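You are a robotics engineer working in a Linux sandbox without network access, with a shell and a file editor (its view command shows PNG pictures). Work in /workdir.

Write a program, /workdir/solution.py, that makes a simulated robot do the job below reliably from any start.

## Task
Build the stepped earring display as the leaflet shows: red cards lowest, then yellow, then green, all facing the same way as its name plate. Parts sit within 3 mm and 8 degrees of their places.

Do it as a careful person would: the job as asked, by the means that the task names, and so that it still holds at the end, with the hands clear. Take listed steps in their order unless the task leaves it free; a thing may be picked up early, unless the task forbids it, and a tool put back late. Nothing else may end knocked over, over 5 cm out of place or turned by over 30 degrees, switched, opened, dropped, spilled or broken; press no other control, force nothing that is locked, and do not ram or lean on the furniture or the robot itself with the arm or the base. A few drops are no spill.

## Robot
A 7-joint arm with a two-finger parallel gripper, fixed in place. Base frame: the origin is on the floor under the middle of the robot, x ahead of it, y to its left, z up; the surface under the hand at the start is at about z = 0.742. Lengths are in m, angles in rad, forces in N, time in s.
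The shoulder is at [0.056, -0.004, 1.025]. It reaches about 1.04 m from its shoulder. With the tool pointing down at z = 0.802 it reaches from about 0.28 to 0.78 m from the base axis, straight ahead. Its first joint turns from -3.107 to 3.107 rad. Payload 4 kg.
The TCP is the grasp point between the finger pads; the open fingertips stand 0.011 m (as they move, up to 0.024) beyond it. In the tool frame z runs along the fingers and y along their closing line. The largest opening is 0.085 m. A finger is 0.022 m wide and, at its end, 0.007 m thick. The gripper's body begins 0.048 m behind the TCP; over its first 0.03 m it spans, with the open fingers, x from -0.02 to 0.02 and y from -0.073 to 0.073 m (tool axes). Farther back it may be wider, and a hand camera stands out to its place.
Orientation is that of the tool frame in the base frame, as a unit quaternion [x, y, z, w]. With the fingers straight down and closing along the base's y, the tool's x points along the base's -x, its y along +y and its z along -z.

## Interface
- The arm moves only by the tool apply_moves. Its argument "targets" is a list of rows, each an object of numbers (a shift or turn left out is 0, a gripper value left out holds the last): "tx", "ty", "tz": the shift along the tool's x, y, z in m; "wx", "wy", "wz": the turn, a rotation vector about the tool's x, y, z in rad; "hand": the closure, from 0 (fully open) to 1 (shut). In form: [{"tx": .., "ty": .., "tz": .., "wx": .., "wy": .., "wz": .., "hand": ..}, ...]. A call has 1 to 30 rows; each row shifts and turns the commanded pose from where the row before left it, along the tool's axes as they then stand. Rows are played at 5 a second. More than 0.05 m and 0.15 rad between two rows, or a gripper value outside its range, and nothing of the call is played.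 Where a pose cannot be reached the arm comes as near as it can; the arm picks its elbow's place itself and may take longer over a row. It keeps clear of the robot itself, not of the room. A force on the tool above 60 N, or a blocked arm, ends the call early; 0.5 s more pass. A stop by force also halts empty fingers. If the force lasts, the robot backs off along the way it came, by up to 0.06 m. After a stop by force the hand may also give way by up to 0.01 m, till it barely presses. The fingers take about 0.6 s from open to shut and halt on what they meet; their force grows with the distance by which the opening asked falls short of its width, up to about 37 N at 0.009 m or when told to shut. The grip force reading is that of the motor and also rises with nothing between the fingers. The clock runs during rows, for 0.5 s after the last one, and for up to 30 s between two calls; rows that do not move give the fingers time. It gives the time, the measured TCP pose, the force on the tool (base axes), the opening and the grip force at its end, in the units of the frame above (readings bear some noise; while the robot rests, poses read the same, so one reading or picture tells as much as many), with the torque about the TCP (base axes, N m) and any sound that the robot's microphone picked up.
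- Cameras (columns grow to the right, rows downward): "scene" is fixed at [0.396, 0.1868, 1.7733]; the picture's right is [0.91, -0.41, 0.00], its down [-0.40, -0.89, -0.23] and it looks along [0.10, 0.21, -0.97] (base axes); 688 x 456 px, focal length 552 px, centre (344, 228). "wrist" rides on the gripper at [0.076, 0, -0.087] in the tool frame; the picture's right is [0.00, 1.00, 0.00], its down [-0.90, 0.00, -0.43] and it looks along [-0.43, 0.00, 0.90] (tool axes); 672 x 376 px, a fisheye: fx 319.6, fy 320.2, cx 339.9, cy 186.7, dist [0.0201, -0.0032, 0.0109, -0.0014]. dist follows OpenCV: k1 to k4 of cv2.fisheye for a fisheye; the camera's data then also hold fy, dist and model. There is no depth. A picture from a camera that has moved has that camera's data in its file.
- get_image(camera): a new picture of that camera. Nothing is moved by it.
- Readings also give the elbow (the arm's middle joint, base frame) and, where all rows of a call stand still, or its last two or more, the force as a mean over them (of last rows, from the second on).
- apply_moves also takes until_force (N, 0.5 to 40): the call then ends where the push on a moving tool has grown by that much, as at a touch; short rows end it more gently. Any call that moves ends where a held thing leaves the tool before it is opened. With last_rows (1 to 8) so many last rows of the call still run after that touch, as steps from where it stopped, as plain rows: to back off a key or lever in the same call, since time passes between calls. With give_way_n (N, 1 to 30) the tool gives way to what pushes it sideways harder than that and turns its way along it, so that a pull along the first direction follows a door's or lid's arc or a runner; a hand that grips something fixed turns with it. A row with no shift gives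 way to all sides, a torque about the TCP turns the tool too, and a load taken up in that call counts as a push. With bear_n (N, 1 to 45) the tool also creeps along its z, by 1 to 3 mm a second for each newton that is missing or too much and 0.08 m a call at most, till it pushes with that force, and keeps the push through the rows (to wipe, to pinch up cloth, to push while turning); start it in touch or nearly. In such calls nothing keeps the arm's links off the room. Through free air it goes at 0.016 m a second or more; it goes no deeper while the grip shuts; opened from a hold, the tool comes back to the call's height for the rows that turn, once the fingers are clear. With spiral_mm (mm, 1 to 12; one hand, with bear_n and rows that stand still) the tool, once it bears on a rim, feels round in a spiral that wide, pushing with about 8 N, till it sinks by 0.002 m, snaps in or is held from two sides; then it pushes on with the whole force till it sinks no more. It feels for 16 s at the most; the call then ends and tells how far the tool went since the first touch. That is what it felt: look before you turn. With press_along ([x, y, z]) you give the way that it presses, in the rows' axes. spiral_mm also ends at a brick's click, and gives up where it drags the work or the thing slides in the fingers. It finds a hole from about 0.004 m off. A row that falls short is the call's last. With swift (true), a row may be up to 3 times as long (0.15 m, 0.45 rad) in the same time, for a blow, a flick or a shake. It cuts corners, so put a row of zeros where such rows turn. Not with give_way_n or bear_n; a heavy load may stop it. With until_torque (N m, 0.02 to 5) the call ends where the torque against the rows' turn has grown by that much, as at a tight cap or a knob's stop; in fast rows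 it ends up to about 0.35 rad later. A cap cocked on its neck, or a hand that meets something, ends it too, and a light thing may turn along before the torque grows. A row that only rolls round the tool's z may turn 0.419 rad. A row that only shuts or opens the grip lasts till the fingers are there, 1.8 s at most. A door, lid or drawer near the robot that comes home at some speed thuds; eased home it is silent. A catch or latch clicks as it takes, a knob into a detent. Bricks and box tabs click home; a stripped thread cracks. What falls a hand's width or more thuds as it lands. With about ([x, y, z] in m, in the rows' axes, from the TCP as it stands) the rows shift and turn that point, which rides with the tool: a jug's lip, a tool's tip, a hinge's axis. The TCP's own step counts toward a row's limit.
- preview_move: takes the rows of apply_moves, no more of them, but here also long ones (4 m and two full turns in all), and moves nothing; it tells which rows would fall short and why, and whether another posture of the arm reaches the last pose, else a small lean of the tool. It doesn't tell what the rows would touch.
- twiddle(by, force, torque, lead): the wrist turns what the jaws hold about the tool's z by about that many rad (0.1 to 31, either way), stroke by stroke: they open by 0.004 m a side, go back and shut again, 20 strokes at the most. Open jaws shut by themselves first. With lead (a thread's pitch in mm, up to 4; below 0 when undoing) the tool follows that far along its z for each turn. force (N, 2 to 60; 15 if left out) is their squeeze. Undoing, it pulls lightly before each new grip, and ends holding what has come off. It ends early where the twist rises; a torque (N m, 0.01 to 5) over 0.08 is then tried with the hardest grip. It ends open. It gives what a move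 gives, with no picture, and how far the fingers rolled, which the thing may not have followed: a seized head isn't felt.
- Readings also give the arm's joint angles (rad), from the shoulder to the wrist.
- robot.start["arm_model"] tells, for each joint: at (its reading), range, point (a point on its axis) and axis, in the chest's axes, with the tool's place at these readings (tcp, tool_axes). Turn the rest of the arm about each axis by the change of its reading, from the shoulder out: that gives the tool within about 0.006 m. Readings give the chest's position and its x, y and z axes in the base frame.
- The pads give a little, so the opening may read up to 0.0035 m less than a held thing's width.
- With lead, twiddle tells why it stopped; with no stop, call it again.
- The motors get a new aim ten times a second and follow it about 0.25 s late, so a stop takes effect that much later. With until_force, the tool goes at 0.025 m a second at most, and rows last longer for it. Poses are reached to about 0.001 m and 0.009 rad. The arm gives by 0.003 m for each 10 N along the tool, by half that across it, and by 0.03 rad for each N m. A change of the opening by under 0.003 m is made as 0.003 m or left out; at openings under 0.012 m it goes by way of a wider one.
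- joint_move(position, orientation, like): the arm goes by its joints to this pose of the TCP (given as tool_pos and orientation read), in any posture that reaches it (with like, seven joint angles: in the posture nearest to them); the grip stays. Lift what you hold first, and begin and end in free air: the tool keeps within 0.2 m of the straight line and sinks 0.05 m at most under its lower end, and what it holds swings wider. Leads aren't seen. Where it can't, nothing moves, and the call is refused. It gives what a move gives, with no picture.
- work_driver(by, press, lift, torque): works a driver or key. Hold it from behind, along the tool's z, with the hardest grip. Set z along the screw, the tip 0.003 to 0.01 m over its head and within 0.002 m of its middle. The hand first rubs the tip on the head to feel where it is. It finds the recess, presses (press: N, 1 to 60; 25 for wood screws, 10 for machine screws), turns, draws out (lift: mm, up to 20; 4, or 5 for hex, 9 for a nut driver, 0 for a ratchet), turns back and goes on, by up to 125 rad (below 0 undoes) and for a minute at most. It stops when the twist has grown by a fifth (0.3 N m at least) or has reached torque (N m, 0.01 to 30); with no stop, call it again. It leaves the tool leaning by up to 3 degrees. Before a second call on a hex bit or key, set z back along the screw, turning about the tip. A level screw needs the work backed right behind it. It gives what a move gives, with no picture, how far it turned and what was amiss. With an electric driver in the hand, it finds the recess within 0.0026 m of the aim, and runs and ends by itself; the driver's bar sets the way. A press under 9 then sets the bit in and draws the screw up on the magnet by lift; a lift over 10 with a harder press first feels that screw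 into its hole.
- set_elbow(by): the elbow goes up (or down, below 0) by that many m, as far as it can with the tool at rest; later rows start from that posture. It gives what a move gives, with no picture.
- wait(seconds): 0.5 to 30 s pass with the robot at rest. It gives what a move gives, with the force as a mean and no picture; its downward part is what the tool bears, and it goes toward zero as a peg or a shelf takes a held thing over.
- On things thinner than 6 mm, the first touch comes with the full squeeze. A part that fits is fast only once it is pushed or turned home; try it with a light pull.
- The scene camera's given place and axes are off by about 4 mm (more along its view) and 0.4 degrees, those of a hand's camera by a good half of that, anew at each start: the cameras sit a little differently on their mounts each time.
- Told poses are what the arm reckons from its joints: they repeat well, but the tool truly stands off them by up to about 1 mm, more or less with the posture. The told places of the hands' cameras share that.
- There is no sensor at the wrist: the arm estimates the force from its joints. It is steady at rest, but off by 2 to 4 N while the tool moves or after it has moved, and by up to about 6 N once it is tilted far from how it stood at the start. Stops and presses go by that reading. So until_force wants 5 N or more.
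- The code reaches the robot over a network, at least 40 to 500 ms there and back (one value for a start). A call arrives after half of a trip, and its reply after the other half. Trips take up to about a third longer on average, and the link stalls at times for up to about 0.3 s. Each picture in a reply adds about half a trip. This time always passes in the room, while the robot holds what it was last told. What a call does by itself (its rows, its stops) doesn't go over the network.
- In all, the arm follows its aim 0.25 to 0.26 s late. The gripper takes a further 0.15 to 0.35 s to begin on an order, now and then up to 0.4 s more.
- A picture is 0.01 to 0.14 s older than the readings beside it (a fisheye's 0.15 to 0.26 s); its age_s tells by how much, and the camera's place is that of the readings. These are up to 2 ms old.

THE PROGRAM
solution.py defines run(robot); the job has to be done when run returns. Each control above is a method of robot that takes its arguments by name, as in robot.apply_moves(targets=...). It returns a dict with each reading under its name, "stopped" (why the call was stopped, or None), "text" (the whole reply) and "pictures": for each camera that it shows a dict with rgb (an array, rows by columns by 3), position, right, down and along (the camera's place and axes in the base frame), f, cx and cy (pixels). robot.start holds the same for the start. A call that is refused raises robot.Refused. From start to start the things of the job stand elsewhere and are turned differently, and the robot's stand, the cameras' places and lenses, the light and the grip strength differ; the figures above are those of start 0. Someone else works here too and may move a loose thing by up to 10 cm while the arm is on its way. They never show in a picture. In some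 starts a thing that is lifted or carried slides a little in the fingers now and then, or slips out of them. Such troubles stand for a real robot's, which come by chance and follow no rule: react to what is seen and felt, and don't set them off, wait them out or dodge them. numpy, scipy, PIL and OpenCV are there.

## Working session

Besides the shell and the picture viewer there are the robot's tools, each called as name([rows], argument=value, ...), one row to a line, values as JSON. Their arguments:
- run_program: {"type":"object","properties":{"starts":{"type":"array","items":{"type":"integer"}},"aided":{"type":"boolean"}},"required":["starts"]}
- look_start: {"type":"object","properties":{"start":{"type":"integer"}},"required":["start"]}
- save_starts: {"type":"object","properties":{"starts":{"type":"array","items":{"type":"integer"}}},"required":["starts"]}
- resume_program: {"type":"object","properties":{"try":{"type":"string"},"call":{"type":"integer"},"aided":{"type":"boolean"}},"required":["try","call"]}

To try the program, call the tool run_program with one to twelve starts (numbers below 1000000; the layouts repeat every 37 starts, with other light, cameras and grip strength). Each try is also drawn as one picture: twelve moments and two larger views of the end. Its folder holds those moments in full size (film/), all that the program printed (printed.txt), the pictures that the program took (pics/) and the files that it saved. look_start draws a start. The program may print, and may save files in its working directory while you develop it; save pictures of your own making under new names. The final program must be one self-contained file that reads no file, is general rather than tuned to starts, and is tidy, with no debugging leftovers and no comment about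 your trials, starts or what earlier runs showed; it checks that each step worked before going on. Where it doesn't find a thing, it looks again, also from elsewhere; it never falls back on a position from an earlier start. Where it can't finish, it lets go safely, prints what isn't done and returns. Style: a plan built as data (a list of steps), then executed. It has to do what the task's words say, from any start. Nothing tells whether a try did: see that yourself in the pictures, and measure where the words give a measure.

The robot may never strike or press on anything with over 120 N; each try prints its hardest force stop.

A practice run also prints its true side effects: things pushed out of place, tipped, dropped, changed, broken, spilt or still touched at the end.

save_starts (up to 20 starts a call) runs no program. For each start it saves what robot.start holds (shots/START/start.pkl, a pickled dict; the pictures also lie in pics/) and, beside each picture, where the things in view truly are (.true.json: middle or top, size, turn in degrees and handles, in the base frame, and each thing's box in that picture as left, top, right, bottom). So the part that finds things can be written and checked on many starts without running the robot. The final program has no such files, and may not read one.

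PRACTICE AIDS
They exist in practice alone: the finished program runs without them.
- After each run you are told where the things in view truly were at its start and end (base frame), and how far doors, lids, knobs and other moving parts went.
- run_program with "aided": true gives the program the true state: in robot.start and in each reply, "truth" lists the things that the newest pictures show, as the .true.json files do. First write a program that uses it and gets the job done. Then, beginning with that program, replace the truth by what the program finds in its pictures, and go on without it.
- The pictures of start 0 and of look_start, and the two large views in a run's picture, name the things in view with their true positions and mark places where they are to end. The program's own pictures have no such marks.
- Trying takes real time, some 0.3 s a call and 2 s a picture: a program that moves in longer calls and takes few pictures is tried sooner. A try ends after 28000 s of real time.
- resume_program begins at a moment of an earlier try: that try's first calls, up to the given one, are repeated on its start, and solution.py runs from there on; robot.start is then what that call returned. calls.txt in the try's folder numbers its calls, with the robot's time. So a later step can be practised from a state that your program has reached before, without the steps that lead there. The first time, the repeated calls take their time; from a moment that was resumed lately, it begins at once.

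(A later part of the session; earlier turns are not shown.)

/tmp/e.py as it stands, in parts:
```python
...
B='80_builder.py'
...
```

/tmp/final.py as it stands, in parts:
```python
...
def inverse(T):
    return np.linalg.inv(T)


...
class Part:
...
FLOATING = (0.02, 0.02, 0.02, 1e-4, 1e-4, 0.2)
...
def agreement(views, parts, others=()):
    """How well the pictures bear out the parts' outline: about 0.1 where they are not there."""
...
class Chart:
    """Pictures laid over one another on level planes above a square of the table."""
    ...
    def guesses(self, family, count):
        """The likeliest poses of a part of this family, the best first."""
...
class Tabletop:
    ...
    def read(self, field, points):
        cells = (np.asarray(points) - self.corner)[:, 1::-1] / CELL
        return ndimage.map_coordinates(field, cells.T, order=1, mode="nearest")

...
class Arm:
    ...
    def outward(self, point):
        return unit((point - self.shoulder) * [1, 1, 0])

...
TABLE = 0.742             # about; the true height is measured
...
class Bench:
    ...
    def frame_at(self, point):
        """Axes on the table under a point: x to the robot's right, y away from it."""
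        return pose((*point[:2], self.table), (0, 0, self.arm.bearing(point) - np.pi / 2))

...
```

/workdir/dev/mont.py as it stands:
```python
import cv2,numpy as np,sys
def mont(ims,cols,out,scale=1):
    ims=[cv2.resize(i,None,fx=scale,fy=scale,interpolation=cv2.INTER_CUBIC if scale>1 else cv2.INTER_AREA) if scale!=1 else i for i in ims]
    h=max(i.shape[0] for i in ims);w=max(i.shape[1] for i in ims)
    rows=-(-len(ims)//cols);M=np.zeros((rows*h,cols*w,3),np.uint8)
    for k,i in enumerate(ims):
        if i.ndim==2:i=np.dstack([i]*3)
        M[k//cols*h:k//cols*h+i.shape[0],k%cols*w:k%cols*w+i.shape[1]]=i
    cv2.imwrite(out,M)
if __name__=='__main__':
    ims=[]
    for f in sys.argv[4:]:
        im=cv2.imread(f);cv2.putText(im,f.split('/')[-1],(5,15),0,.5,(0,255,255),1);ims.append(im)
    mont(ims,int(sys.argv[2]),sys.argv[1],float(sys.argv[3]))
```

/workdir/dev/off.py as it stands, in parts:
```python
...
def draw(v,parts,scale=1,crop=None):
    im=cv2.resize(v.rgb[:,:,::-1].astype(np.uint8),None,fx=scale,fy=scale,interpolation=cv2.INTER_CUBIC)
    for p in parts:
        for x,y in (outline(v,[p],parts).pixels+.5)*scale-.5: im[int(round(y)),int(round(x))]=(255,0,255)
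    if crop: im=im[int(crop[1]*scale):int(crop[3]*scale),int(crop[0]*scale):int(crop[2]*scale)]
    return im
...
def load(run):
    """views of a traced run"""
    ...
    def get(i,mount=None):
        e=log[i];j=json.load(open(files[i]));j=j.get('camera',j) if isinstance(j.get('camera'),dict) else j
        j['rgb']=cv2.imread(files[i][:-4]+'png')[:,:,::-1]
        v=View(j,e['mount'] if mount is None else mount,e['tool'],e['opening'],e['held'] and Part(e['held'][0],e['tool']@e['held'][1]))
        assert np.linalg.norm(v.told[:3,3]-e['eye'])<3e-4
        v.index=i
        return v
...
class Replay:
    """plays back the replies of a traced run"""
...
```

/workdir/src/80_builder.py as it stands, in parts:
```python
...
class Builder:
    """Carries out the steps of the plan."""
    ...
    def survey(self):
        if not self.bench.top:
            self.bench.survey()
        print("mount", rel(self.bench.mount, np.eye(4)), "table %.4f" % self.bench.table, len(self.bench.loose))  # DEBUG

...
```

```bash
cd /workdir; cat dev/crop3.py dev/off.py; cat src/90_plan*; python3 dev/crop3.py 3 0.8 0 0 672 376 0 '063_start328:1,2,3,4,5,6,7,8,9,10,11,12'
```

```text
exec(open('/workdir/dev/off.py').read())
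# crop3.py cols scale x0 y0 x1 y1 drawflag run:i,i,i ...
ims=[];box=tuple(map(int,sys.argv[3:7]))
for a in sys.argv[8:]:
    run,idx=a.split(':');log,get=load(run)
    for i in map(int,idx.split(',')):
        v=get(i);parts=([v.held] if v.held else [])+undump(log[i]['built'])+undump(log[i]['loose'])
        ims.append(draw(v,parts if int(sys.argv[7]) else [],float(sys.argv[2]),box).copy())
        cv2.putText(ims[-1],run[-2:]+':'+str(i),(5,15),0,.5,(255,0,0),2)
mont(ims,int(sys.argv[1]),'pics/m1.png')
import sys,glob,json,pickle,time
sys.path.insert(0,'/workdir/dev')
from mont import mont
for f in sorted(glob.glob('/workdir/src/*.py')): exec(compile(open(f).read(),f,'exec'))
np.set_printoptions(precision=2,suppress=True,linewidth=200)
NAMES={'display base':'base','card rail':'rail'}
def truth(start):
    T={}
    for c in('scene','wrist'):
        for t in json.load(open(f'/workdir/shots/{start}/pics/000_{c}.true.json'))['things']: T[(t['name'],tuple(t['centre']))]=t
    return [Part(NAMES.get(t['name'],t['name'].replace(' earring','')),pose((*t['centre'][:2],t['foot_top_z'][0]),(0,0,np.radians(t['yaw']))),'card' in t['name'][-4:]) for t in T.values()]
def toolof(r): return pose(r["tool_pos"], Rotation.from_quat(r["orientation"]).as_matrix())
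def draw(v,parts,scale=1,crop=None):
    im=cv2.resize(v.rgb[:,:,::-1].astype(np.uint8),None,fx=scale,fy=scale,interpolation=cv2.INTER_CUBIC)
    for p in parts:
        for x,y in (outline(v,[p],parts).pixels+.5)*scale-.5: im[int(round(y)),int(round(x))]=(255,0,255)
    if crop: im=im[int(crop[1]*scale):int(crop[3]*scale),int(crop[0]*scale):int(crop[2]*scale)]
    return im
import os
def undump(L): return [Part(*x) for x in L]
def load(run):
    """views of a traced run"""
    d=glob.glob(f'/workdir/runs/{run}')[-1];log=pickle.load(open(d+'/log.pkl','rb'))
    files=sorted(glob.glob(d+'/pics/*_wrist.json'),key=lambda f:int(os.path.basename(f).split("_")[0]))[-len(log):]
    def get(i,mount=None):
        e=log[i];j=json.load(open(files[i]));j=j.get('camera',j) if isinstance(j.get('camera'),dict) else j
        j['rgb']=cv2.imread(files[i][:-4]+'png')[:,:,::-1]
        v=View(j,e['mount'] if mount is None else mount,e['tool'],e['opening'],e['held'] and Part(e['held'][0],e['tool']@e['held'][1]))
        assert np.linalg.norm(v.told[:3,3]-e['eye'])<3e-4
        v.index=i
        return v
    return log,get
class Replay:
    """plays back the replies of a traced run"""
    class Refused(Exception): pass
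    def __init__(s,run):
        d=glob.glob(f'/workdir/runs/{run}')[-1]
        s.calls=[c for c in pickle.load(open(d+'/calls.pkl','rb')) if c[1]!='get_image']
        s.files=sorted(glob.glob(d+'/pics/*.json'),key=lambda f:int(os.path.basename(f).split('_')[0]))[2:]
        s.start=pickle.load(open(d+'/start.pkl','rb')) if os.path.exists(d+'/start.pkl') else pickle.load(open(f"/workdir/shots/{d.split('start')[-1]}/start.pkl",'rb'))
    def get_image(s,camera):
        f=s.files.pop(0);j=json.load(open(f));j['rgb']=cv2.imread(f[:-4]+'png')[:,:,::-1]
        return {'pictures':{camera:j}}
    def __getattr__(s,name): return lambda **k: s.calls.pop(0)[3]
_count=itertools.count();_snap=Bench.snap
def _snap2(self):
    v=_snap(self);v.index=next(_count);return v
Bench.snap=_snap2

def topof(run):
    top=Tabletop.__new__(Tabletop);top.__dict__.update(pickle.load(open(glob.glob(f'/workdir/runs/{run}')[-1]+'/top.pkl','rb')));return top
def benchof(run,i):
    log,get=load(run);e=log[i]
    class R: start=pickle.load(open('/workdir/shots/0/start.pkl','rb'))
    B=Builder(R);b=B.bench;b.mount,b.table,b.built,b.loose,b.top=e['mount'],e['table'],undump(e['built']),undump(e['loose']),topof(run)
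    b.lost=undump(e['lost']);b.held=e['held'] and Part(*e['held'])
    return B,e,get
# ---------------------------------------------------------------- the plan

PASSES = 4                # how often the plan is gone through at most

Step = namedtuple("Step", "name action arguments")


def fitting(kind, where, x, row, z):
    """The step that fits one part; rows are counted from the name plate: 0, 1, 2."""
    return Step(f"fit the {where} {kind}", Builder.fit_part, (kind, (x, (row - 1) * ROW_PITCH, BOARD + z)))


PLAN = [
    Step("find the parts", Builder.survey, ()),
    *[fitting(kind, where, x, row, 0)
      for kind, row in (("tall post", 2), ("short post", 1))
      for where, x in (("left", -PIN_X), ("right", PIN_X))],
    fitting("rail", "front", 0, 0, 0),
    Step("draw the display within easy reach", Builder.draw_nearer, ()),
    fitting("rail", "middle", 0, 1, RISE),
    fitting("rail", "back", 0, 2, 2 * RISE),
    *[fitting(kind, where, x, row, row * RISE + SLOT_FLOOR)
      for kind, row in (("green card", 2), ("yellow card", 1), ("red card", 0))
      for where, x in (("left", -SLOT_PITCH), ("middle", 0), ("right", SLOT_PITCH))],
    Step("set the cards upright", Builder.straighten, ()),
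    Step("check the display", Builder.check, ()),
    Step("let go and take the hand clear", Builder.withdraw, ()),
]


def execute(builder, plan):
    """Carries out what is still open of a plan. Gives the steps that have failed, with the reasons."""
    failed = []
    for step in plan:
        try:
            if failed:
                builder.rise()
            step.action(builder, *step.arguments)
        except SETBACKS as trouble:
            builder.note(trouble)
            failed.append(f"{step.name} ({trouble})")
            if not builder.bench.top:
                return [*failed, "all further steps"]
    return failed


def run(robot):
    builder = Builder(robot)
    for _ in range(PASSES):
        failed = execute(builder, PLAN)
        if not failed:
            print("The display is built.")
            return
    execute(builder, PLAN[-1:])
    print("Not done:", *failed, sep="\n  ")
```

```bash
cd /workdir; cat src/30_vision*
```

```text
# ---------------------------------------------------------------- pictures

def ramp(value, low, high):
    return np.clip((value - low) / (high - low), 0, 1)


def sample(image, pixels, how=cv2.INTER_LINEAR):
    """An image's values at an array of pixel places with two leading axes."""
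    return cv2.remap(image, np.ascontiguousarray(pixels, np.float32), None, how, borderMode=cv2.BORDER_REPLICATE)


class View:
    """A picture with its camera. tool, opening and held tell what the hand hides in it."""

    def __init__(self, picture, mount, tool=None, opening=None, held=None):
        self.rgb = np.asarray(picture["rgb"], np.float32)
        axes = np.column_stack([picture[key] for key in ("right", "down", "along")])
        self.told = pose(picture["position"], Rotation.from_matrix(axes).as_matrix())
        self.pose = self.told @ mount
        self.focal = np.array([picture["f"], picture.get("fy", picture["f"])])
        self.centre = np.array([picture["cx"], picture["cy"]]) - 0.5
        self.fisheye = picture.get("dist")
        self.tool, self.opening, self.held = tool, opening, held

    @property
    def eye(self):
        return self.pose[:3, 3]

    def project(self, points):
        q = (points - self.eye) @ self.pose[:3, :3]
        if self.fisheye is None:
            return q[..., :2] / np.maximum(q[..., 2:], 1e-3) * self.focal + self.centre
        radius = np.hypot(q[..., 0], q[..., 1]) + 1e-12
        angle = np.arctan2(radius, q[..., 2])
        bent = angle * np.polyval([*self.fisheye[::-1], 1], np.minimum(angle, 1.5) ** 2)
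        return q[..., :2] * (bent / radius)[..., None] * self.focal + self.centre

    def sees(self, points, others=(), owner=None):
        """Which points lie in the picture and are hidden neither by the hand nor by a part."""
        pixels = self.project(points)
        seen = ((pixels > 4) & (pixels < np.array(self.rgb.shape[1::-1]) - 5)).all(1)
        if self.fisheye is not None:
            seen &= np.linalg.norm(pixels - self.centre, axis=1) < 335
        if self.tool is not None:
            back = inverse(self.tool)
            near = np.flatnonzero(seen & (pixels[:, 1] > self.centre[1]))
            eye, local = apply(back, self.eye), apply(back, points[near])
            for box in finger_boxes(self.opening):
                seen[near] &= ~box.hides(eye, local, 0.001 if owner is self.held is not None else 0.002)
        for part in [*others, self.held]:
            if part is not None and part is not owner:
                seen &= ~part.hides(self.eye, points, 0.0008)
        if owner is not None:
            seen &= ~owner.hides(self.eye, points, -0.0009)
        return seen

    @cached_property
    def grain(self):
        """The direction of the edges as a doubled angle, with a length that grows with contrast."""
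        smooth = cv2.GaussianBlur(self.rgb, (0, 0), 0.8)
        gx, gy = (cv2.Sobel(smooth, cv2.CV_32F, *order, scale=1 / 8) for order in ((1, 0), (0, 1)))
        power = (gx * gx + gy * gy).sum(2) + (2.5 + 0.02 * smooth.mean(2)) ** 2
        return np.dstack([(gx * gx - gy * gy).sum(2) / power, 2 * (gx * gy).sum(2) / power])

    def paint(self, surface):
        """How much each pixel looks like a kind of surface, from 0 to 1."""
        return self.paints[surface] / np.float32(255)

    @cached_property
    def paints(self):
        smooth = cv2.GaussianBlur(self.rgb, (0, 0), 0.7)
        hue, saturation, value = cv2.split(cv2.cvtColor(smooth, cv2.COLOR_RGB2HSV))
        red, green, blue = cv2.split(smooth + 4)
        kernel = np.ones((15, 15), np.uint8)

        def tint(middle, spread, least):
            away = np.abs((hue - middle + 180) % 360 - 180)
            return ramp(away, spread + 8, spread) * ramp(saturation, least, least + 0.15) * ramp(value, 15, 30)

        wood = ramp(red / green, 1.03, 1.15)
        paints = {"red": tint(3, 17, 0.3), "yellow": tint(48, 12, 0.42), "green": tint(113, 33, 0.15),
                  "rim": np.linalg.norm(self.grain, axis=2),
                  "wood": wood, "walnut": wood * ramp(green / np.median(green), 1.0, 0.7),
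                  "ridge": ramp(blue / cv2.morphologyEx(blue, cv2.MORPH_OPEN, kernel[:11, :11]), 1.05, 1.4),
                  "groove": ramp(green / cv2.morphologyEx(green, cv2.MORPH_CLOSE, kernel), 0.8, 0.5),
                  "glint": ramp(green / cv2.morphologyEx(green, cv2.MORPH_OPEN, kernel), 1.2, 1.8)
                  * ramp(green / blue, 1.4, 1.9)}
        return {surface: np.uint8(255 * paint + 0.5) for surface, paint in paints.items()}

    def like(self, colour, tolerance, darkest):
        """How near each pixel is to a colour in any shade down to darkest times as bright, from 0 to 1."""
        red, green, blue = cv2.split(np.log((cv2.GaussianBlur(self.rgb, (0, 0), 1.2) + 4) / np.float32(colour + 4)))
        away = np.hypot(red - green, 0.7 * (blue - green))
        return ramp(away, 1.3 * tolerance, 0.7 * tolerance) * ramp(np.exp(green), 0.7 * darkest, 1.3 * darkest)


# ---------------------------------------------------------------- measuring

Outline = namedtuple("Outline", "points pixels normals dark")

# How far a fit may shift a part along, and turn it about, its own x, y and z.
SLIDING = (0.02, 0.02, 0.0003, 1e-4, 1e-4, 0.2)
LEVEL = (0.02, 0.02, 0.002, 1e-4, 1e-4, 0.2)
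LEANING = (0.005, 0.005, 0.0003, 0.1, 1e-4, 0.05)
FLOATING = (0.02, 0.02, 0.02, 1e-4, 1e-4, 0.2)
LYING = (0.02, 0.0003, 0.02, 1e-4, 0.2, 1e-4)
ACROSS = (1e-5, 0.01, 1e-5, 1e-5, 1e-5, 0.03)
FREE = (0.01, 0.01, 0.01, 0.1, 0.1, 0.1)
IN_HAND = (0.0002, 0.0001, 0.0001, 0.001, 0.001, 0.001)
SLIPPING = (0.003, 0.0001, 0.003, 0.001, 0.01, 0.001)
IN_SEAT = (0.001, 0.001, 0.0001, 1e-4, 1e-4, 0.005)
IN_SLOT = (0.0007, 0.0003, 0.0003, 0.03, 0.001, 0.005)


def outline(view, parts, others=()):
    """The edges of some parts as this picture should show them."""
    rows = []
    for part in parts:
        edges = part.edges(view.eye)
        edges = edges[np.abs((unit(edges[:, :3] - view.eye) * edges[:, 3:6]).sum(1)) < 0.98]
        near = [other for other in {*parts, *others} if distance(other.pose, part.pose) < 0.25]
        rows.append(edges[view.sees(edges[:, :3], near, part)])
    rows = np.vstack(rows)
    points = rows[:, :3]
    pixels = view.project(points)
    normals = unit(view.project(points + 1e-4 * rows[:, 3:6]) - pixels)[:, ::-1] * [1, -1]
    inward = view.project(points + 1e-4 * rows[:, 6:9]) - pixels
    normals *= np.where((inward * normals).sum(1) < 0, -1, 1)[:, None]
    return Outline(points, pixels, normals, rows[:, 9])


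def support(view, pixels, normals):
    """For rows of pixel places, how far the picture has an edge with that normal at each: -1 to 1."""
    doubled = np.column_stack([normals[:, 0] ** 2 - normals[:, 1] ** 2, 2 * normals.prod(1)])
    return (sample(view.grain, pixels) * doubled).sum(-1)


def agreement(views, parts, others=()):
    """How well the pictures bear out the parts' outline: about 0.1 where they are not there."""
    votes = [np.zeros(10)]
    for view in views:
        seen = outline(view, parts, others)
        if len(seen.points):
            votes.append(support(view, seen.pixels[None], seen.normals)[0])
    return float(np.concatenate(votes).mean())


def best_offset(view, seen, radius):
    """The shift in pixels at which an outline agrees best with the picture."""
    ticks = np.arange(-radius, radius + 1.0)
    offsets = np.stack(np.meshgrid(ticks, ticks), -1).reshape(-1, 2)
    some = slice(None, None, len(seen.points) // 300 + 1)
    score = support(view, seen.pixels[some] + offsets[:, None], seen.normals[some]).mean(1)
    return offsets[np.argmax(score - 0.04 * (offsets ** 2).sum(1) / radius ** 2)]


def match(view, seen, window, offset):
    """How far along its normal the picture's edge lies from each sample, and how plain it is."""
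    steps = np.arange(-window - 2, window + 2.1, 0.5)
    across = seen.pixels[:, None] + offset + steps[:, None] * seen.normals[:, None]
    along = 0.7 * (seen.normals[:, ::-1] * [1, -1])[:, None]
    profile = sum(sample(view.rgb, across + k * along, cv2.INTER_CUBIC) for k in (-1, 0, 1)) / 3
    slope = 2 * ndimage.gaussian_filter1d(profile, 1.3, axis=1, order=1)
    strength = np.where(seen.dark[:, None] > 0, np.maximum(-slope.sum(2) / 1.7, 0), np.linalg.norm(slope, axis=2))
    before, here, after, steps = strength[:, :-2], strength[:, 1:-1], strength[:, 2:], steps[1:-1]
    merit = ((here >= before) & (here > after) & (np.abs(steps) <= window)) * np.sqrt(here)
    rows, best = np.arange(len(here)), (merit * np.exp(-(steps / window) ** 2)).argmax(1)
    before, here, after = before[rows, best], here[rows, best], after[rows, best]
    fine = np.clip(0.25 * (before - after) / np.minimum(before - 2 * here + after, -1e-6), -0.5, 0.5)
    return steps[best] + fine, ramp(here, 3, 13) * (merit[rows, best] > 0)


def fit(views, groups, freedom, others=(), radius=5, calibrate=False):
    """Moves each rigid group of parts until its outline lies on the edges in the pictures.

    radius is how many pixels the outlines may be off at first. With calibrate, the camera's
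    seat on the hand is fitted too and the views are corrected by it.
    """
    everything = [*others, *itertools.chain(*groups)]
    spread = np.concatenate([np.tile(freedom, len(groups)), np.tile([2e-4] * 3 + [3e-4] * 3, len(views)),
                             np.repeat([0.004, 0.008] if calibrate else [1e-7, 1e-7], 3)])
    total = np.zeros(len(spread))
    starts = [view.pose for view in views]
    for reach, window in ((radius, 3), (radius // 2, 3), (0, 3), (0, 2), (0, 1.5), (0, 1.5)):
        normal, right = np.diag(spread ** -2.0), -total / spread ** 2
        for (v, view), (g, group) in itertools.product(enumerate(views), enumerate(groups)):
            seen = outline(view, group, everything)
            if len(seen.points) < 8:
                continue
            offset = best_offset(view, seen, reach) if reach else np.zeros(2)
            miss, weight = match(view, seen, window, offset)
            weight = weight / (1 + (4 * miss / window) ** 2) / 0.5 ** 2
            slope = np.column_stack([((view.project(seen.points + 1e-5 * axis) - seen.pixels) * seen.normals).sum(1)
                                     for axis in AXES]) / 1e-5
            own, camera = group[0].pose[:3, :3], view.pose[:3, :3]
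            twist, swing = (np.cross(seen.points - centre, slope) for centre in (group[0].pose[:3, 3], view.eye))
            jacobian = np.hstack([slope @ own, twist @ own, -slope, -swing, -slope @ camera, -swing @ camera])
            blocks = (g, len(groups) + v, len(groups) + len(views))
            columns = np.concatenate([np.arange(6) + 6 * block for block in blocks])
            normal[np.ix_(columns, columns)] += jacobian.T @ (jacobian * weight[:, None])
            right[columns] += jacobian.T @ (weight * (miss + seen.normals @ offset))
        change = np.linalg.solve(normal, right)
        total += change
        for group, twist in zip(groups, change.reshape(-1, 2, 3)):
            carry(group, group[0].pose @ pose(*twist))
        mount = pose(*total[-6:].reshape(2, 3))
        for view, start, twist in zip(views, starts, total.reshape(-1, 2, 3)[len(groups):]):
            view.pose = moved(start, *twist) @ mount
    for view, start in zip(views, starts):
        view.pose = start @ mount


def fit_in_slot(views, card, others):
    """Fits a card that is thought to be upright but may lean either way in its slot."""
    def leaning(angle):
        return Part(card.kind, leant(card.pose, angle, SLOT_DEPTH / 2), slotted=True)

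    card.pose = max(map(leaning, np.linspace(-0.12, 0.12, 13)), key=lambda part: agreement(views, [part], others)).pose
    fit(views, [[card]], IN_SLOT, others, radius=0)


def fit_in_hand(view, part):
    """Fits a held part, which may have slid down the fingers and, less often, across them."""
    def merit(at):
        part.pose = at
        return agreement([view], [part])

    start, longest = part.pose, 0.012 if part.kind == "rail" else 0.045
    lower = max((raised(start, -slide) for slide in np.arange(0, longest, 0.0007)), key=merit)
    part.pose = lower if merit(lower) > max(merit(start) + 0.15, 0.2) else start
    fit([view], [[part]], IN_HAND, radius=3)
    plain, sight = part.pose, unit(part.middle - view.eye)
    part.pose = max((moved(lower, far * sight + high * UP) for far in np.linspace(-0.01, 0.01, 11)
                     for high in (-0.001, 0, 0.001)), key=merit)
    fit([view], [[part]], SLIPPING, radius=2)
    across = part.pose
    part.pose = across if distance(across, plain) > 0.003 and merit(across) > merit(plain) + 0.12 else plain


def fit_standing(views, part, others):
    """Fits a part that stands on the table, or a card in its holder."""
    fit(views, [[part]], SLIDING, others, radius=4)
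    if part.slotted and 0.15 < agreement(views, [part], others) < 0.55:
        fit(views, [[part]], LEANING, others, radius=2)


def carry(group, goal):
    """Puts a group's first part at goal; the others ride along."""
    motion = goal @ inverse(group[0].pose)
    for part in group:
        part.pose = motion @ part.pose
```

View /workdir/pics/m1.png

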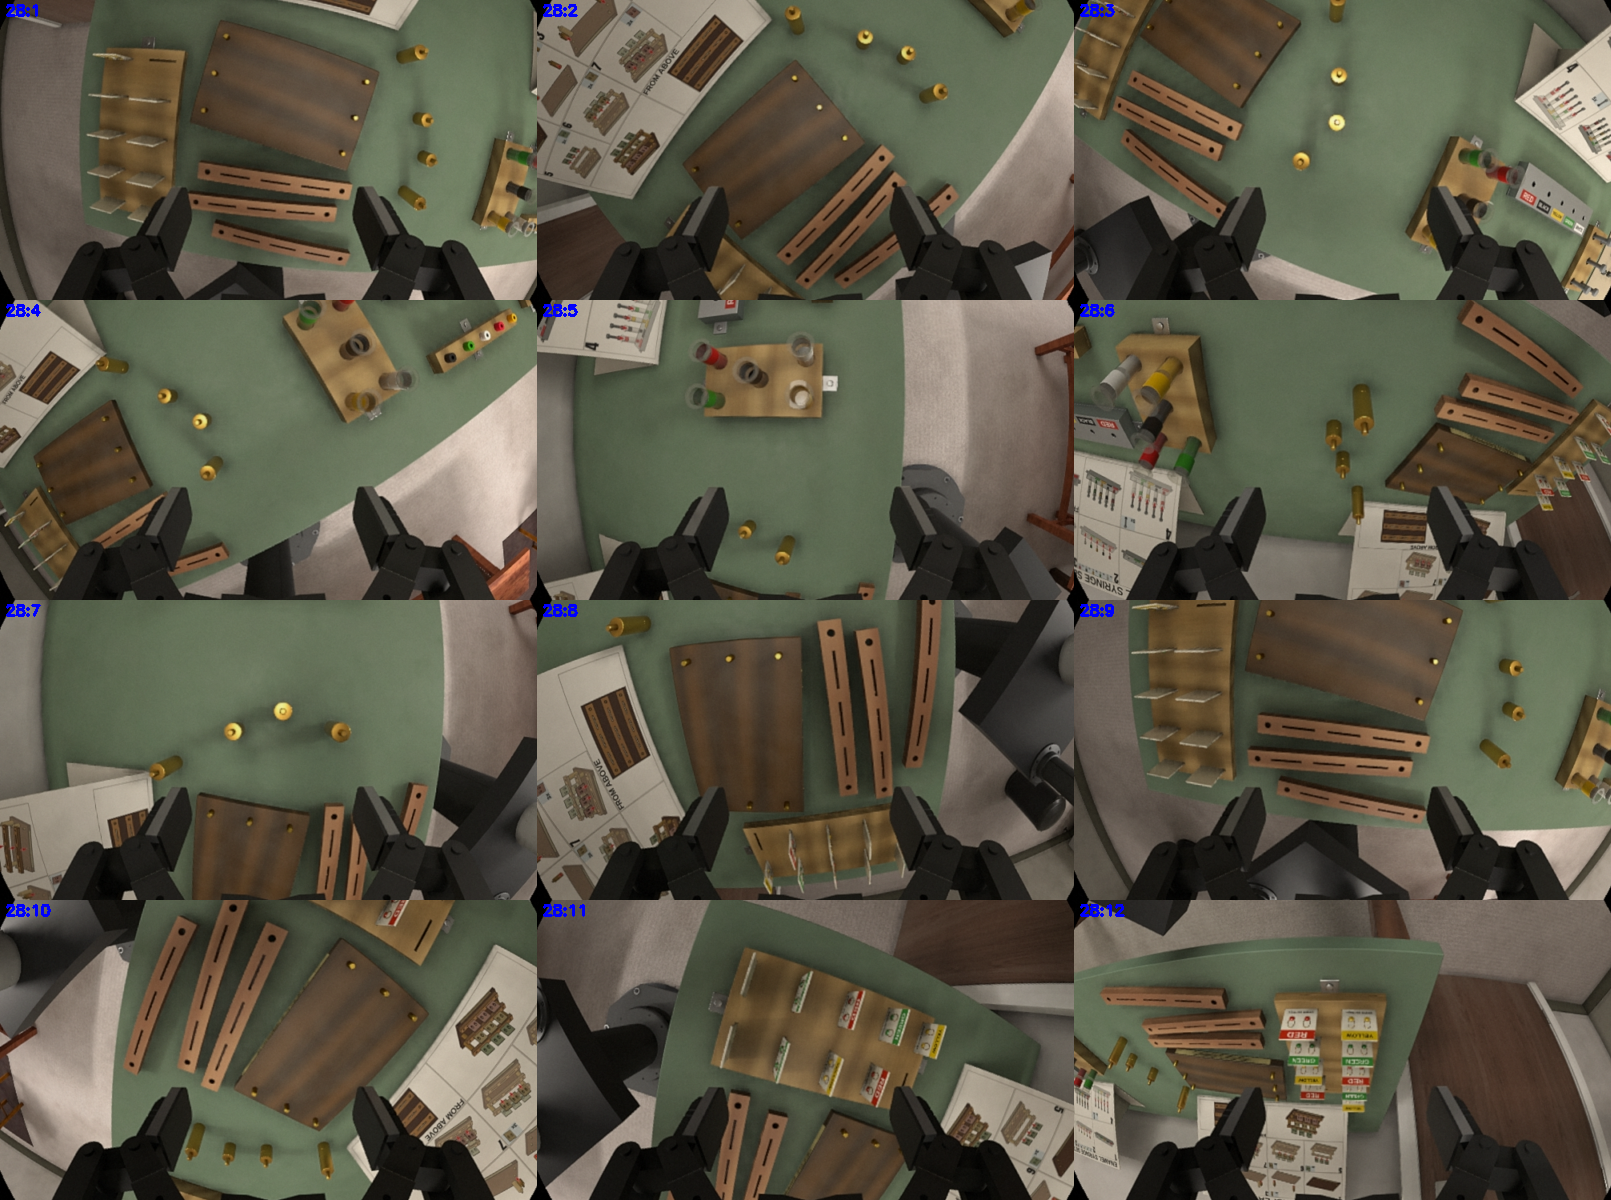

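```bash
cd /workdir; cat src/40_search*
```

```text
# ---------------------------------------------------------------- searching

CELL = 0.002


def spots(xs, ys):
    return np.array(list(itertools.product(xs, ys)), float)


def ring(radius):
    return circle(np.zeros(3), radius, 0.01)[:, :2]


def probes(family):
    """What a part looks like from above: rows of surface, height, places and weight."""
    if family == "base":
        xs, ys = np.linspace(-0.118, 0.118, 12), np.linspace(-0.073, 0.073, 8)
        around = np.vstack([spots(xs, (-0.09, 0.09)), spots((-0.135, 0.135), ys)])
        within = np.vstack([spots(xs, ys[[0, 3, 4, -1]]), spots(xs[[0, -1]], ys)])
        return [("walnut", BOARD, within, 0.6), ("walnut", BOARD, around, -0.6),
                ("glint", BOARD + 0.011, spots((-PIN_X, PIN_X), (-ROW_PITCH, 0, ROW_PITCH)), 0.6),
                ("glint", BOARD + 0.011, within, -0.6)]
    if family == "rail":
        xs = [-PIN_X, PIN_X, *(k * SLOT_PITCH + d for k in (-1, 0, 1) for d in np.linspace(-0.019, 0.019, 4))]
        return [("groove", BOARD, spots(xs, [0]), 1.2), ("groove", BOARD, spots(xs, (-0.009, 0.009)), -0.7),
                ("groove", BOARD, spots((-0.093, -0.031, 0.031, 0.093), [0]), -0.5),
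                ("wood", BOARD, spots(xs, (-0.008, 0.008)), 0.2)]
    if family == "overturned rail":
        xs = np.linspace(-0.115, 0.115, 16)
        around = np.vstack([spots(xs, (-0.024, 0.024)), spots((-0.132, 0.132), (-0.004, 0, 0.004))])
        return [(surface, BOARD, places, sign * weight) for surface, sign in (("wood", 1), ("walnut", -1))
                for places, weight in ((spots(xs, (-0.004, 0.004)), 1), (around, -1))]
    if family == "post":
        return [("yellow", height, ring(radius), weight)
                for height in (0.008, 0.024) for radius, weight in ((0.005, 0.5), (0.024, -0.5))]
    top, xs = SLOT_FLOOR + CARD_HEIGHT, np.linspace(-0.02, 0.02, 9)
    if family == "flat card":
        return [("rim", 0.001, np.vstack([spots(xs, (-y, y)), spots((-x, x), 1.4 * xs)]), weight)
                for x, y, weight in ((0.022, 0.03, 1), (0.028, 0.036, -0.7))]
    return [("ridge", top, spots(xs, [0]), 1.3), ("ridge", top, spots(xs, (-0.006, 0.006)), -1.0),
            ("ridge", top, spots((-0.028, 0.028), [0]), -0.3)]


class Chart:
    """Pictures laid over one another on level planes above a square of the table."""

    def __init__(self, views, middle, half):
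        self.views, self.corner = views, middle - [half, half, 0]
        ticks = np.arange(0, 2 * half, CELL)
        self.grid = self.corner + np.stack([*np.meshgrid(ticks, ticks), np.zeros((len(ticks),) * 2)], -1)
        self.layers = {}

    def places(self, view, height):
        """Where each cell lies in a picture, and whether it shows there."""
        points = self.grid + height * UP
        coarse = points[::3, ::3]
        seen = view.sees(coarse.reshape(-1, 3)).reshape(coarse.shape[:2])
        return view.project(points), seen.repeat(3, 0).repeat(3, 1)[:len(points), :len(points)]

    def layer(self, surface, height):
        if (surface, height) not in self.layers:
            total, count = 0, 0.3
            for view in self.views:
                pixels, seen = self.places(view, height)
                total, count = total + seen * sample(view.paint(surface), pixels), count + seen
            self.layers[surface, height] = cv2.GaussianBlur((total / count).astype(np.float32), (0, 0), 0.8)
        return self.layers[surface, height]

    def guesses(self, family, count):
        """The likeliest poses of a part of this family, the best first."""
        turns = {"post": 1, "card": 24, "flat card": 24}.get(family, 90)
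        best, best_angle = np.full(self.grid.shape[:2], -np.inf), np.zeros(self.grid.shape[:2])
        rows = probes(family)
        half = int(max(np.linalg.norm(row[2], axis=1).max() for row in rows) / CELL) + 2
        for angle in np.arange(turns) * np.pi / turns:
            kernels = {}
            for surface, height, places, weight in rows:
                kernel = kernels.setdefault((surface, height), np.zeros((2 * half + 1,) * 2, np.float32))
                cells = np.rint(places @ turn(z=angle)[:2, :2].T / CELL).astype(int) + half
                np.add.at(kernel, (cells[:, 1], cells[:, 0]), weight / len(places))
            score = sum(cv2.filter2D(self.layer(*key), -1, kernel, borderType=cv2.BORDER_CONSTANT)
                        for key, kernel in kernels.items())
            best_angle[score > best] = angle
            best = np.maximum(best, score)
        peaks = np.argwhere((best == ndimage.maximum_filter(best, 11)) & (best > 0.1))
        peaks = sorted(map(tuple, peaks), key=lambda cell: -best[cell])[:count]
        self.debug = [best[cell] for cell in peaks]  # DEBUG
        return [pose(self.grid[cell], (0, 0, best_angle[cell])) for cell in peaks]

    def search(self, family, count, known):
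        """The standing parts of a family, other than the known ones, that the pictures bear out."""
        found = []
        for guess in self.guesses(family, count):
            if any(part.shape.family == family and distance(part.pose, guess) < 0.012 for part in known):
                continue
            if family == "card":
                part = Part("red card", raised(guess, SLOT_FLOOR), slotted=True)
                fit_standing(self.views, part, known)
                found.append(max((Part(f"{colour} card", part.pose @ turn(z=angle), slotted=True)
                                  for colour in COLOURS for angle in (0, np.pi)),
                                 key=lambda card: colouring(self.views, card, known)))
            else:
                for kind in (kind for kind in SHAPES if SHAPES[kind].family == family):
                    found.append(Part(kind, guess))
                    fit_standing(self.views, found[-1], known)
        kept = []
        for part in sorted(found, key=lambda part: -agreement(self.views, [part], known)):
            if is_there(self.views, part, known + kept):
                kept.append(part)
        return kept


def filled(corners, shape):
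    """A mask of the convex hull of some places, given as column and row."""
    mask = np.zeros(shape, np.uint8)
    if len(corners):
        cv2.fillConvexPoly(mask, cv2.convexHull(np.rint(corners).astype(np.int32)), 1)
    return mask > 0


class Tabletop:
    """The table's colour and extent, the cards' holder, and the things that are not of this job.

    edge is a pose on the table's near edge before the robot, with its y pointing inland.
    """

    def __init__(self, chart, known, robot):
        self.corner, self.grid = chart.corner, chart.grid
        around = apply(known[0].pose, list(itertools.product(np.linspace(-0.16, 0.16, 40), (-0.095, 0.095), [0])))
        self.colour = np.median(np.vstack([sample(view.rgb, view.project(around)[None])[0, view.sees(around, known)]
                                           for view in chart.views]), axis=0)
        bare = np.zeros(self.grid.shape[:2], bool)
        votes, count, colours = np.zeros(bare.shape), np.zeros(bare.shape, int), []
        for view in chart.views:
            pixels, seen = chart.places(view, 0)
            alike = ndimage.binary_opening(sample(view.like(self.colour, 0.08, 0.3), pixels) > 0.5, iterations=2)
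            bare |= seen & alike
            votes += seen * (alike - 0.5)
            count += seen
            colours.append(np.uint8(sample(view.rgb, pixels)) * seen[..., None])
        middle = len(colours) - 1 - count // 2
        median = np.take_along_axis(np.sort(colours, axis=0), middle[None, ..., None], axis=0)[0]
        self.edge = self.find_edge(np.float32(median), votes > 0, robot)
        inside = (self.grid - self.edge[:3, 3]) @ self.edge[:3, 1] > 0
        labels = ndimage.label(ndimage.binary_opening(inside & (votes > 0), iterations=3))[0]
        self.top = self.footprint(self.grid[labels == np.bincount(labels.ravel(), minlength=2)[1:].argmax() + 1])
        covered = self.top & ~bare
        for part in known:
            if not part.slotted:
                covered &= ~self.footprint(part.skin)
        covered = ndimage.binary_fill_holes(ndimage.binary_opening(covered, np.ones((7, 7))))
        covered = ndimage.binary_propagation(ndimage.binary_erosion(covered, iterations=12), mask=covered)
        cards = self.footprint([part.middle for part in known if part.slotted])
        self.holder = ndimage.binary_propagation(cards & covered, mask=covered)
        self.things = covered & ~self.holder
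        self.fields = [CELL * (ndimage.distance_transform_edt(~mask) - ndimage.distance_transform_edt(mask))
                       for mask in (self.things, self.holder)]

    def find_edge(self, colours, table, robot):
        """The straight line before the robot along all of which the table's colour gives way to another."""
        def step(edge):
            inland, outside = sample(layers, (apply(edge, sides) - self.corner)[..., :2] / CELL)
            change = np.linalg.norm(np.median(inland - outside, axis=0)[1:])
            return (inland - outside)[:, 0].mean() + 3 * min(change, 0.25) * inland[:, 0].mean() ** 3

        layers = cv2.GaussianBlur(np.dstack([table, np.log(colours + 4)]), (0, 0), 1)
        sides = np.array([[(x, y, 0) for x in np.linspace(-0.3, 0.4, 70)] for y in (0.005, -0.005)])
        return max((robot @ turn(z=angle) @ shift(y=ahead)
                    for angle in np.arange(-0.4, 0.4, 0.008) for ahead in np.arange(0.12, 0.6, 0.003)), key=step)

    def footprint(self, points):
        return filled((np.reshape(points, (-1, 3)) - self.corner)[:, :2] / CELL, self.grid.shape[:2])

    def read(self, field, points):
        cells = (np.asarray(points) - self.corner)[:, 1::-1] / CELL
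        return ndimage.map_coordinates(field, cells.T, order=1, mode="nearest")

    def from_things(self, points):
        """How far points lie from the other things, seen from above; below 0 over them."""
        return self.read(self.fields[0], points)

    def from_holder(self, points):
        return self.read(self.fields[1], points)

    def inland(self, points):
        return apply(inverse(self.edge), points)[..., 1]


def share(views, part, others, surface, *axes):
    """How much the points of a grid in a part's frame look like a kind of surface."""
    points = apply(part.pose, list(itertools.product(*axes)))
    votes = [sample(view.paint(surface), view.project(points)[None])[0, view.sees(points, set(others) - {part})]
             for view in views]
    return float(np.concatenate([[0], *votes]).mean())


def band_share(views, card, others):
    heights = CARD_HEIGHT - np.array([0.004, 0.008, 0.013])
    return share(views, card, others, card.kind.split()[0], np.linspace(-0.019, 0.019, 9), [0], heights)


def colouring(views, part, others):
    """How far a part has its own colour in the pictures, up to 1."""
    if part.shape.family == "post":
        return share(views, part, others, "yellow", [0], [0], np.linspace(0.1, 0.9, 9) * part.shape.height)
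    if part.shape.family != "card":
        return share(views, part, others, "wood", np.linspace(-0.09, 0.09, 9), (-0.008, 0.008), [BOARD])
    views = [view for view in views if unit(part.middle - view.eye) @ part.pose[:3, 1] > 0.2]
    body = share(views, part, others, part.kind.split()[0], (-0.018, 0, 0.018), [0], (0.022, 0.029, 0.036))
    return band_share(views, part, others) - body


def is_there(views, part, others):
    """Whether there is room for a part, and both outline and colour speak for it."""
    least = {"base": 0.4, "rail": 0.68, "post": 0.48, "card": 0.42}[part.shape.family]
    return (all(other.gap([part.middle]) > 0.005 and other.gap(part.skin) > -0.0035 for other in others)
            and agreement(views, [part], others) > least and colouring(views, part, others) > 0.4)


def plate_contrast(views, base):
    """How much paler the middle of the base's front is than its ends, beside the name plate."""
    ratios = []
    for view in views:
        if unit(apply(base, (0, -0.08, 0)) - view.eye) @ base[:3, 1] > 0.15:
            xs = np.linspace(-0.122, 0.122, 62)
            points = apply(base, [(x, -0.08, BOARD / 2) for x in xs])
            seen, green = view.sees(points), sample(view.rgb, view.project(points)[None])[0, :, 1] + 5
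            plate, ends = green[seen & (np.abs(xs) < 0.09)], green[seen & (np.abs(xs) > 0.108)]
            if len(plate) > 15 and len(ends) > 2:
                ratios.append(np.percentile(plate, 60) / np.median(ends))
    return float(np.median(ratios)) if ratios else 0.0
```

```bash
cd /workdir; cat > dev/s328.py <<'E'
exec(open('/workdir/dev/off.py').read())
R=Replay(sys.argv[1]);B=Builder(R);b=B.bench
_fit=fit
def fit(views,groups,*a,**k):
    _fit(views,groups,*a,**k)
    if k.get('calibrate'):
        m=inverse(views[0].told)@views[0].pose;p=groups[0][0].pose
        print(len(views),len(groups),'base',p[:3,3]*1e3,np.degrees(np.arctan2(p[1,0],p[0,0])).round(1),'mount',m[:3,3]*1e3,Rotation.from_matrix(m[:3,:3]).as_rotvec()*1e3,'agree',round(agreement(views,groups[0]),2),[round(agreement([v],groups[0]),2) for v in views])
        if len(views)==3: mont([draw(v,groups[0]) for v in views],2,'pics/m1.png')
b.survey()
E
python3 dev/s328.py 063_start328
```

```text
3 1 base [447.71 404.37 733.64] 119.8 mount [-1.67  5.76  4.04] [25.81 11.18 34.12] agree 0.39 [0.43, 0.37, 0.35]
3 1 base [467.41 417.68 742.09] 135.9 mount [ 1.46  0.28 -2.96] [-3.01 -0.48 -0.65] agree 0.11 [0.12, 0.13, 0.08]
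3 1 base [429.17 402.21 706.83] 123.8 mount [-18.11   1.47  15.74] [  6.19  30.99 -38.47] agree 0.53 [0.61, 0.45, 0.64]
11 1 base [430.26 405.84 698.01] 123.8 mount [-15.18  -0.57  24.05] [ 11.    26.27 -37.79] agree 0.2 [0.52, 0.43, 0.33, 0.26, 0.11, 0.06, 0.17, 0.07, 0.06, 0.14, 0.11]
11 1 base [431.57 405.36 699.94] 123.3 mount [-11.41  -0.52  24.13] [  6.51  16.13 -32.27] agree 0.23 [0.46, 0.39, 0.65, 0.25, 0.26, 0.06, 0.47, 0.1, 0.07, 0.14, 0.1]
  stock 0 RESCUE missing ['rail', 'short post', 'tall post', 'red card', 'yellow card', 'green card']
plate 0.9495058059692383 1.0138447284698486
```

```bash
cd /workdir; grep -h "^mount" runs/0[456]*/out.txt | sort -u | head -70; cat > dev/s328b.py <<'E'
exec(open('/workdir/dev/off.py').read())
log,get=load('063_start328')
views=[get(i) for i in range(3)]
R=Replay('063_start328');b=Builder(R).bench
scene = R.start["pictures"]["scene"]
eye, along = np.array(scene["position"]), np.array(scene["along"])
ahead = 0.55 * b.arm.outward(eye + along * (TABLE - eye[2]) / along[2])
frame=b.frame_at(b.arm.shoulder+ahead)
ch=Chart(views, frame[:3, 3], 0.4)
G=ch.guesses('base',3);print(ch.debug)
for g in G: print(g[:3,3]*1e3,np.degrees(np.arctan2(g[1,0],g[0,0])))
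base=Part('base',G[0]);ims=[draw(v,[base]) for v in views]
fit(views, [[base]], FLOATING, radius=8, calibrate=True)
ims+=[draw(v,[base]) for v in views]
mont(ims,3,'pics/m1.png')
E
python3 dev/s328b.py
```

```text
mount [ 0.2  1.2 -2.   3.9 -1.  -0.9] table 0.7362 16
mount [ 0.2 -0.6  2.4  0.8 -1.   4.9] table 0.7428 16
mount [ 0.2 -0.8  4.4 -0.6  1.6 -2.5] table 0.7430 16
mount [ 0.3  0.1  2.8  0.3 -0.4  0.6] table 0.7431 16
mount [ 0.3 -1.5 -0.7 -2.6 -1.8 -0.9] table 0.7379 16
mount [ 0.4 -2.   0.  -4.2  1.6 -1.1] table 0.7430 0
mount [ 0.4 -2.   0.  -4.2  1.6 -1.1] table 0.7430 16
mount [ 0.5 -3.4 -4.3 -4.  -0.4 -3.6] table 0.7435 16
mount [ 0.7  0.2  0.6  1.8 -0.2 -1.9] table 0.7339 16
mount [ 0.7  1.4 -0.1 -1.2 -3.4  4.5] table 0.7304 16
mount [ 0.7 -0.8 -3.7 -3.7 -4.  -4.2] table 0.7346 16
mount [ 0.7 -1.1  0.2 -2.3  1.7  3.1] table 0.7445 0
mount [ 0.7 -1.1  0.2 -2.3  1.7  3.1] table 0.7445 16
mount [ 0.7 -4.4  0.4  3.1  0.9 -1.1] table 0.7333 16
mount [ 0.8  0.2 -2.2  2.5 -2.4  0.4] table 0.7315 16
mount [ 0.8 -1.4  1.  -1.  -0.4 -0.9] table 0.7446 16
mount [ 0.9  0.2  3.5  1.7 -1.  -0.5] table 0.7394 16
mount [ 1.  -0.7 -3.  -0.7 -0.2  1.6] table 0.7308 16
mount [ 1.  -1.9  0.4  0.7  4.  -0.4] table 0.7399 16
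mount [ 1.1 -0.7  3.   0.7 -2.7  4.2] table 0.7379 0
mount [ 1.1 -0.7  3.   0.7 -2.7  4.2] table 0.7379 16
mount [ 1.2 -2.   6.8  2.7 -1.2  0.1] table 0.7286 16
mount [ 1.3  1.6  1.   1.9 -3.5  4.6] table 0.7402 16
mount [ 1.4 -1.5  5.4 -2.  -3.1 -4.3] table 0.7412 0
mount [ 1.4 -1.5  5.4 -2.  -3.1 -4.3] table 0.7412 1
mount [ 1.4 -1.5  5.4 -2.  -3.1 -4.3] table 0.7412 16
mount [ 1.5 -1.3 -2.   2.8  1.1 -1. ] table 0.7421 16
mount [ 1.5 -4.  -1.8  5.6 -2.9 -2.3] table 0.7333 16
mount [ 1.6  0.4 -1.3 -1.2 -3.1 -0.6] table 0.7476 16
mount [ 1.6 -0.6 -0.5 -2.7  1.5 -2.9] table 0.7297 16
mount [ 1.6 -0.6 -0.5 -2.7  1.5 -2.9] table 0.7297 9
mount [ 1.6 -1.6  3.8  2.4 -6.7  3.3] table 0.7338 0
mount [ 1.6 -1.6  3.8  2.4 -6.7  3.3] table 0.7338 16
mount [ 1.7 -0.5  0.3 -0.6  1.  -4.3] table 0.7437 16
mount [ 1.9  0.1 -1.7  1.   2.1  1.5] table 0.7373 10
mount [ 1.9  0.1 -1.7  1.   2.1  1.5] table 0.7373 16
mount [ 1.9 -1.  -1.1  1.7  2.  -0. ] table 0.7377 16
mount [ 1.9 -1.1  3.5 -0.3 -3.8  4.9] table 0.7477 16
mount [ 2.   0.8 -1.  -1.9 -3.7 -3.9] table 0.7315 16
mount [ 2.   2.2  3.5  1.8  1.7 -1. ] table 0.7409 0
mount [ 2.   2.2  3.5  1.8  1.7 -1. ] table 0.7409 16
mount [ 2.  -0.1 -1.7  2.1 -1.4  2. ] table 0.7313 16
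mount [ 2.  -2.7 -1.7  1.9 -3.8  1.2] table 0.7386 16
mount [ 2.2  0.7 -6.2 -0.8 -2.6  0.8] table 0.7388 0
mount [ 2.2  0.7 -6.2 -0.8 -2.6  0.8] table 0.7388 16
mount [ 2.2 -1.5  2.3  1.1 -1.5 -1.7] table 0.7366 16
mount [ 2.3  0.1  0.4  5.2  0.3 -1.4] table 0.7365 16
mount [ 2.3 -1.7 -2.8 -6.6 -1.4  1.6] table 0.7468 16
mount [ 2.3 -2.2  4.6  1.8  1.6 -3.7] table 0.7298 16
mount [ 2.4 -1.   0.2 -0.7 -0.8  1.5] table 0.7410 0
mount [ 2.4 -1.   0.2 -0.7 -0.8  1.5] table 0.7410 16
mount [ 2.4 -2.2  1.5 -1.2 -2.8  1.3] table 0.7424 16
mount [ 2.5 -0.4  5.3  1.3  2.1 -0.8] table 0.7392 16
mount [ 2.5 -0.4  5.3  1.3  2.1 -0.8] table 0.7392 5
mount [ 2.5 -2.3  2.2 -2.8 -0.4  0.4] table 0.7365 16
mount [ 2.6  0.2 -1.2 -2.6 -1.8  1.2] table 0.7306 16
mount [ 2.6 -1.8 -2.4 -2.3 -5.1  2.1] table 0.7404 0
mount [ 2.6 -1.8 -2.4 -2.3 -5.1  2.1] table 0.7404 16
mount [ 2.6 -3.1  3.3 -3.4  1.5 -0.1] table 0.7422 16
mount [ 2.8 -2.3 -1.3 -1.3  4.7 -2.6] table 0.7300 16
mount [ 2.8 -3.4  1.5  1.5 -2.6 -1.5] table 0.7295 16
mount [ 2.8 -4.4  1.4  0.7 -1.7 -2.8] table 0.7417 16
mount [ 2.9  1.2 -1.1 -1.1  1.8 -1.9] table 0.7416 10
mount [ 2.9  1.2 -1.1 -1.1  1.8 -1.9] table 0.7416 16
mount [ 2.9 -0.6 -1.  -1.2 -2.   1.8] table 0.7301 16
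mount [ 2.9 -1.7 -0.6 -3.4 -3.9 -1.8] table 0.7351 0
mount [ 2.9 -1.7 -0.6 -3.4 -3.9 -1.8] table 0.7351 16
mount [ 3.  -0.3 -3.3 -5.7 -2.9  5.4] table 0.7400 16
mount [ 3.  -2.2  0.4 -0.8 -5.1  2. ] table 0.7301 0
mount [ 3.  -2.2  0.4 -0.8 -5.1  2. ] table 0.7301 16
[np.float64(0.4259006381034851), np.float64(0.23903781175613403), np.float64(0.2175072431564331)]
[445.43 403.05 742.  ] 122.0
[467.43 419.05 742.  ] 136.0
[465.43 463.05 742.  ] 28.0
```

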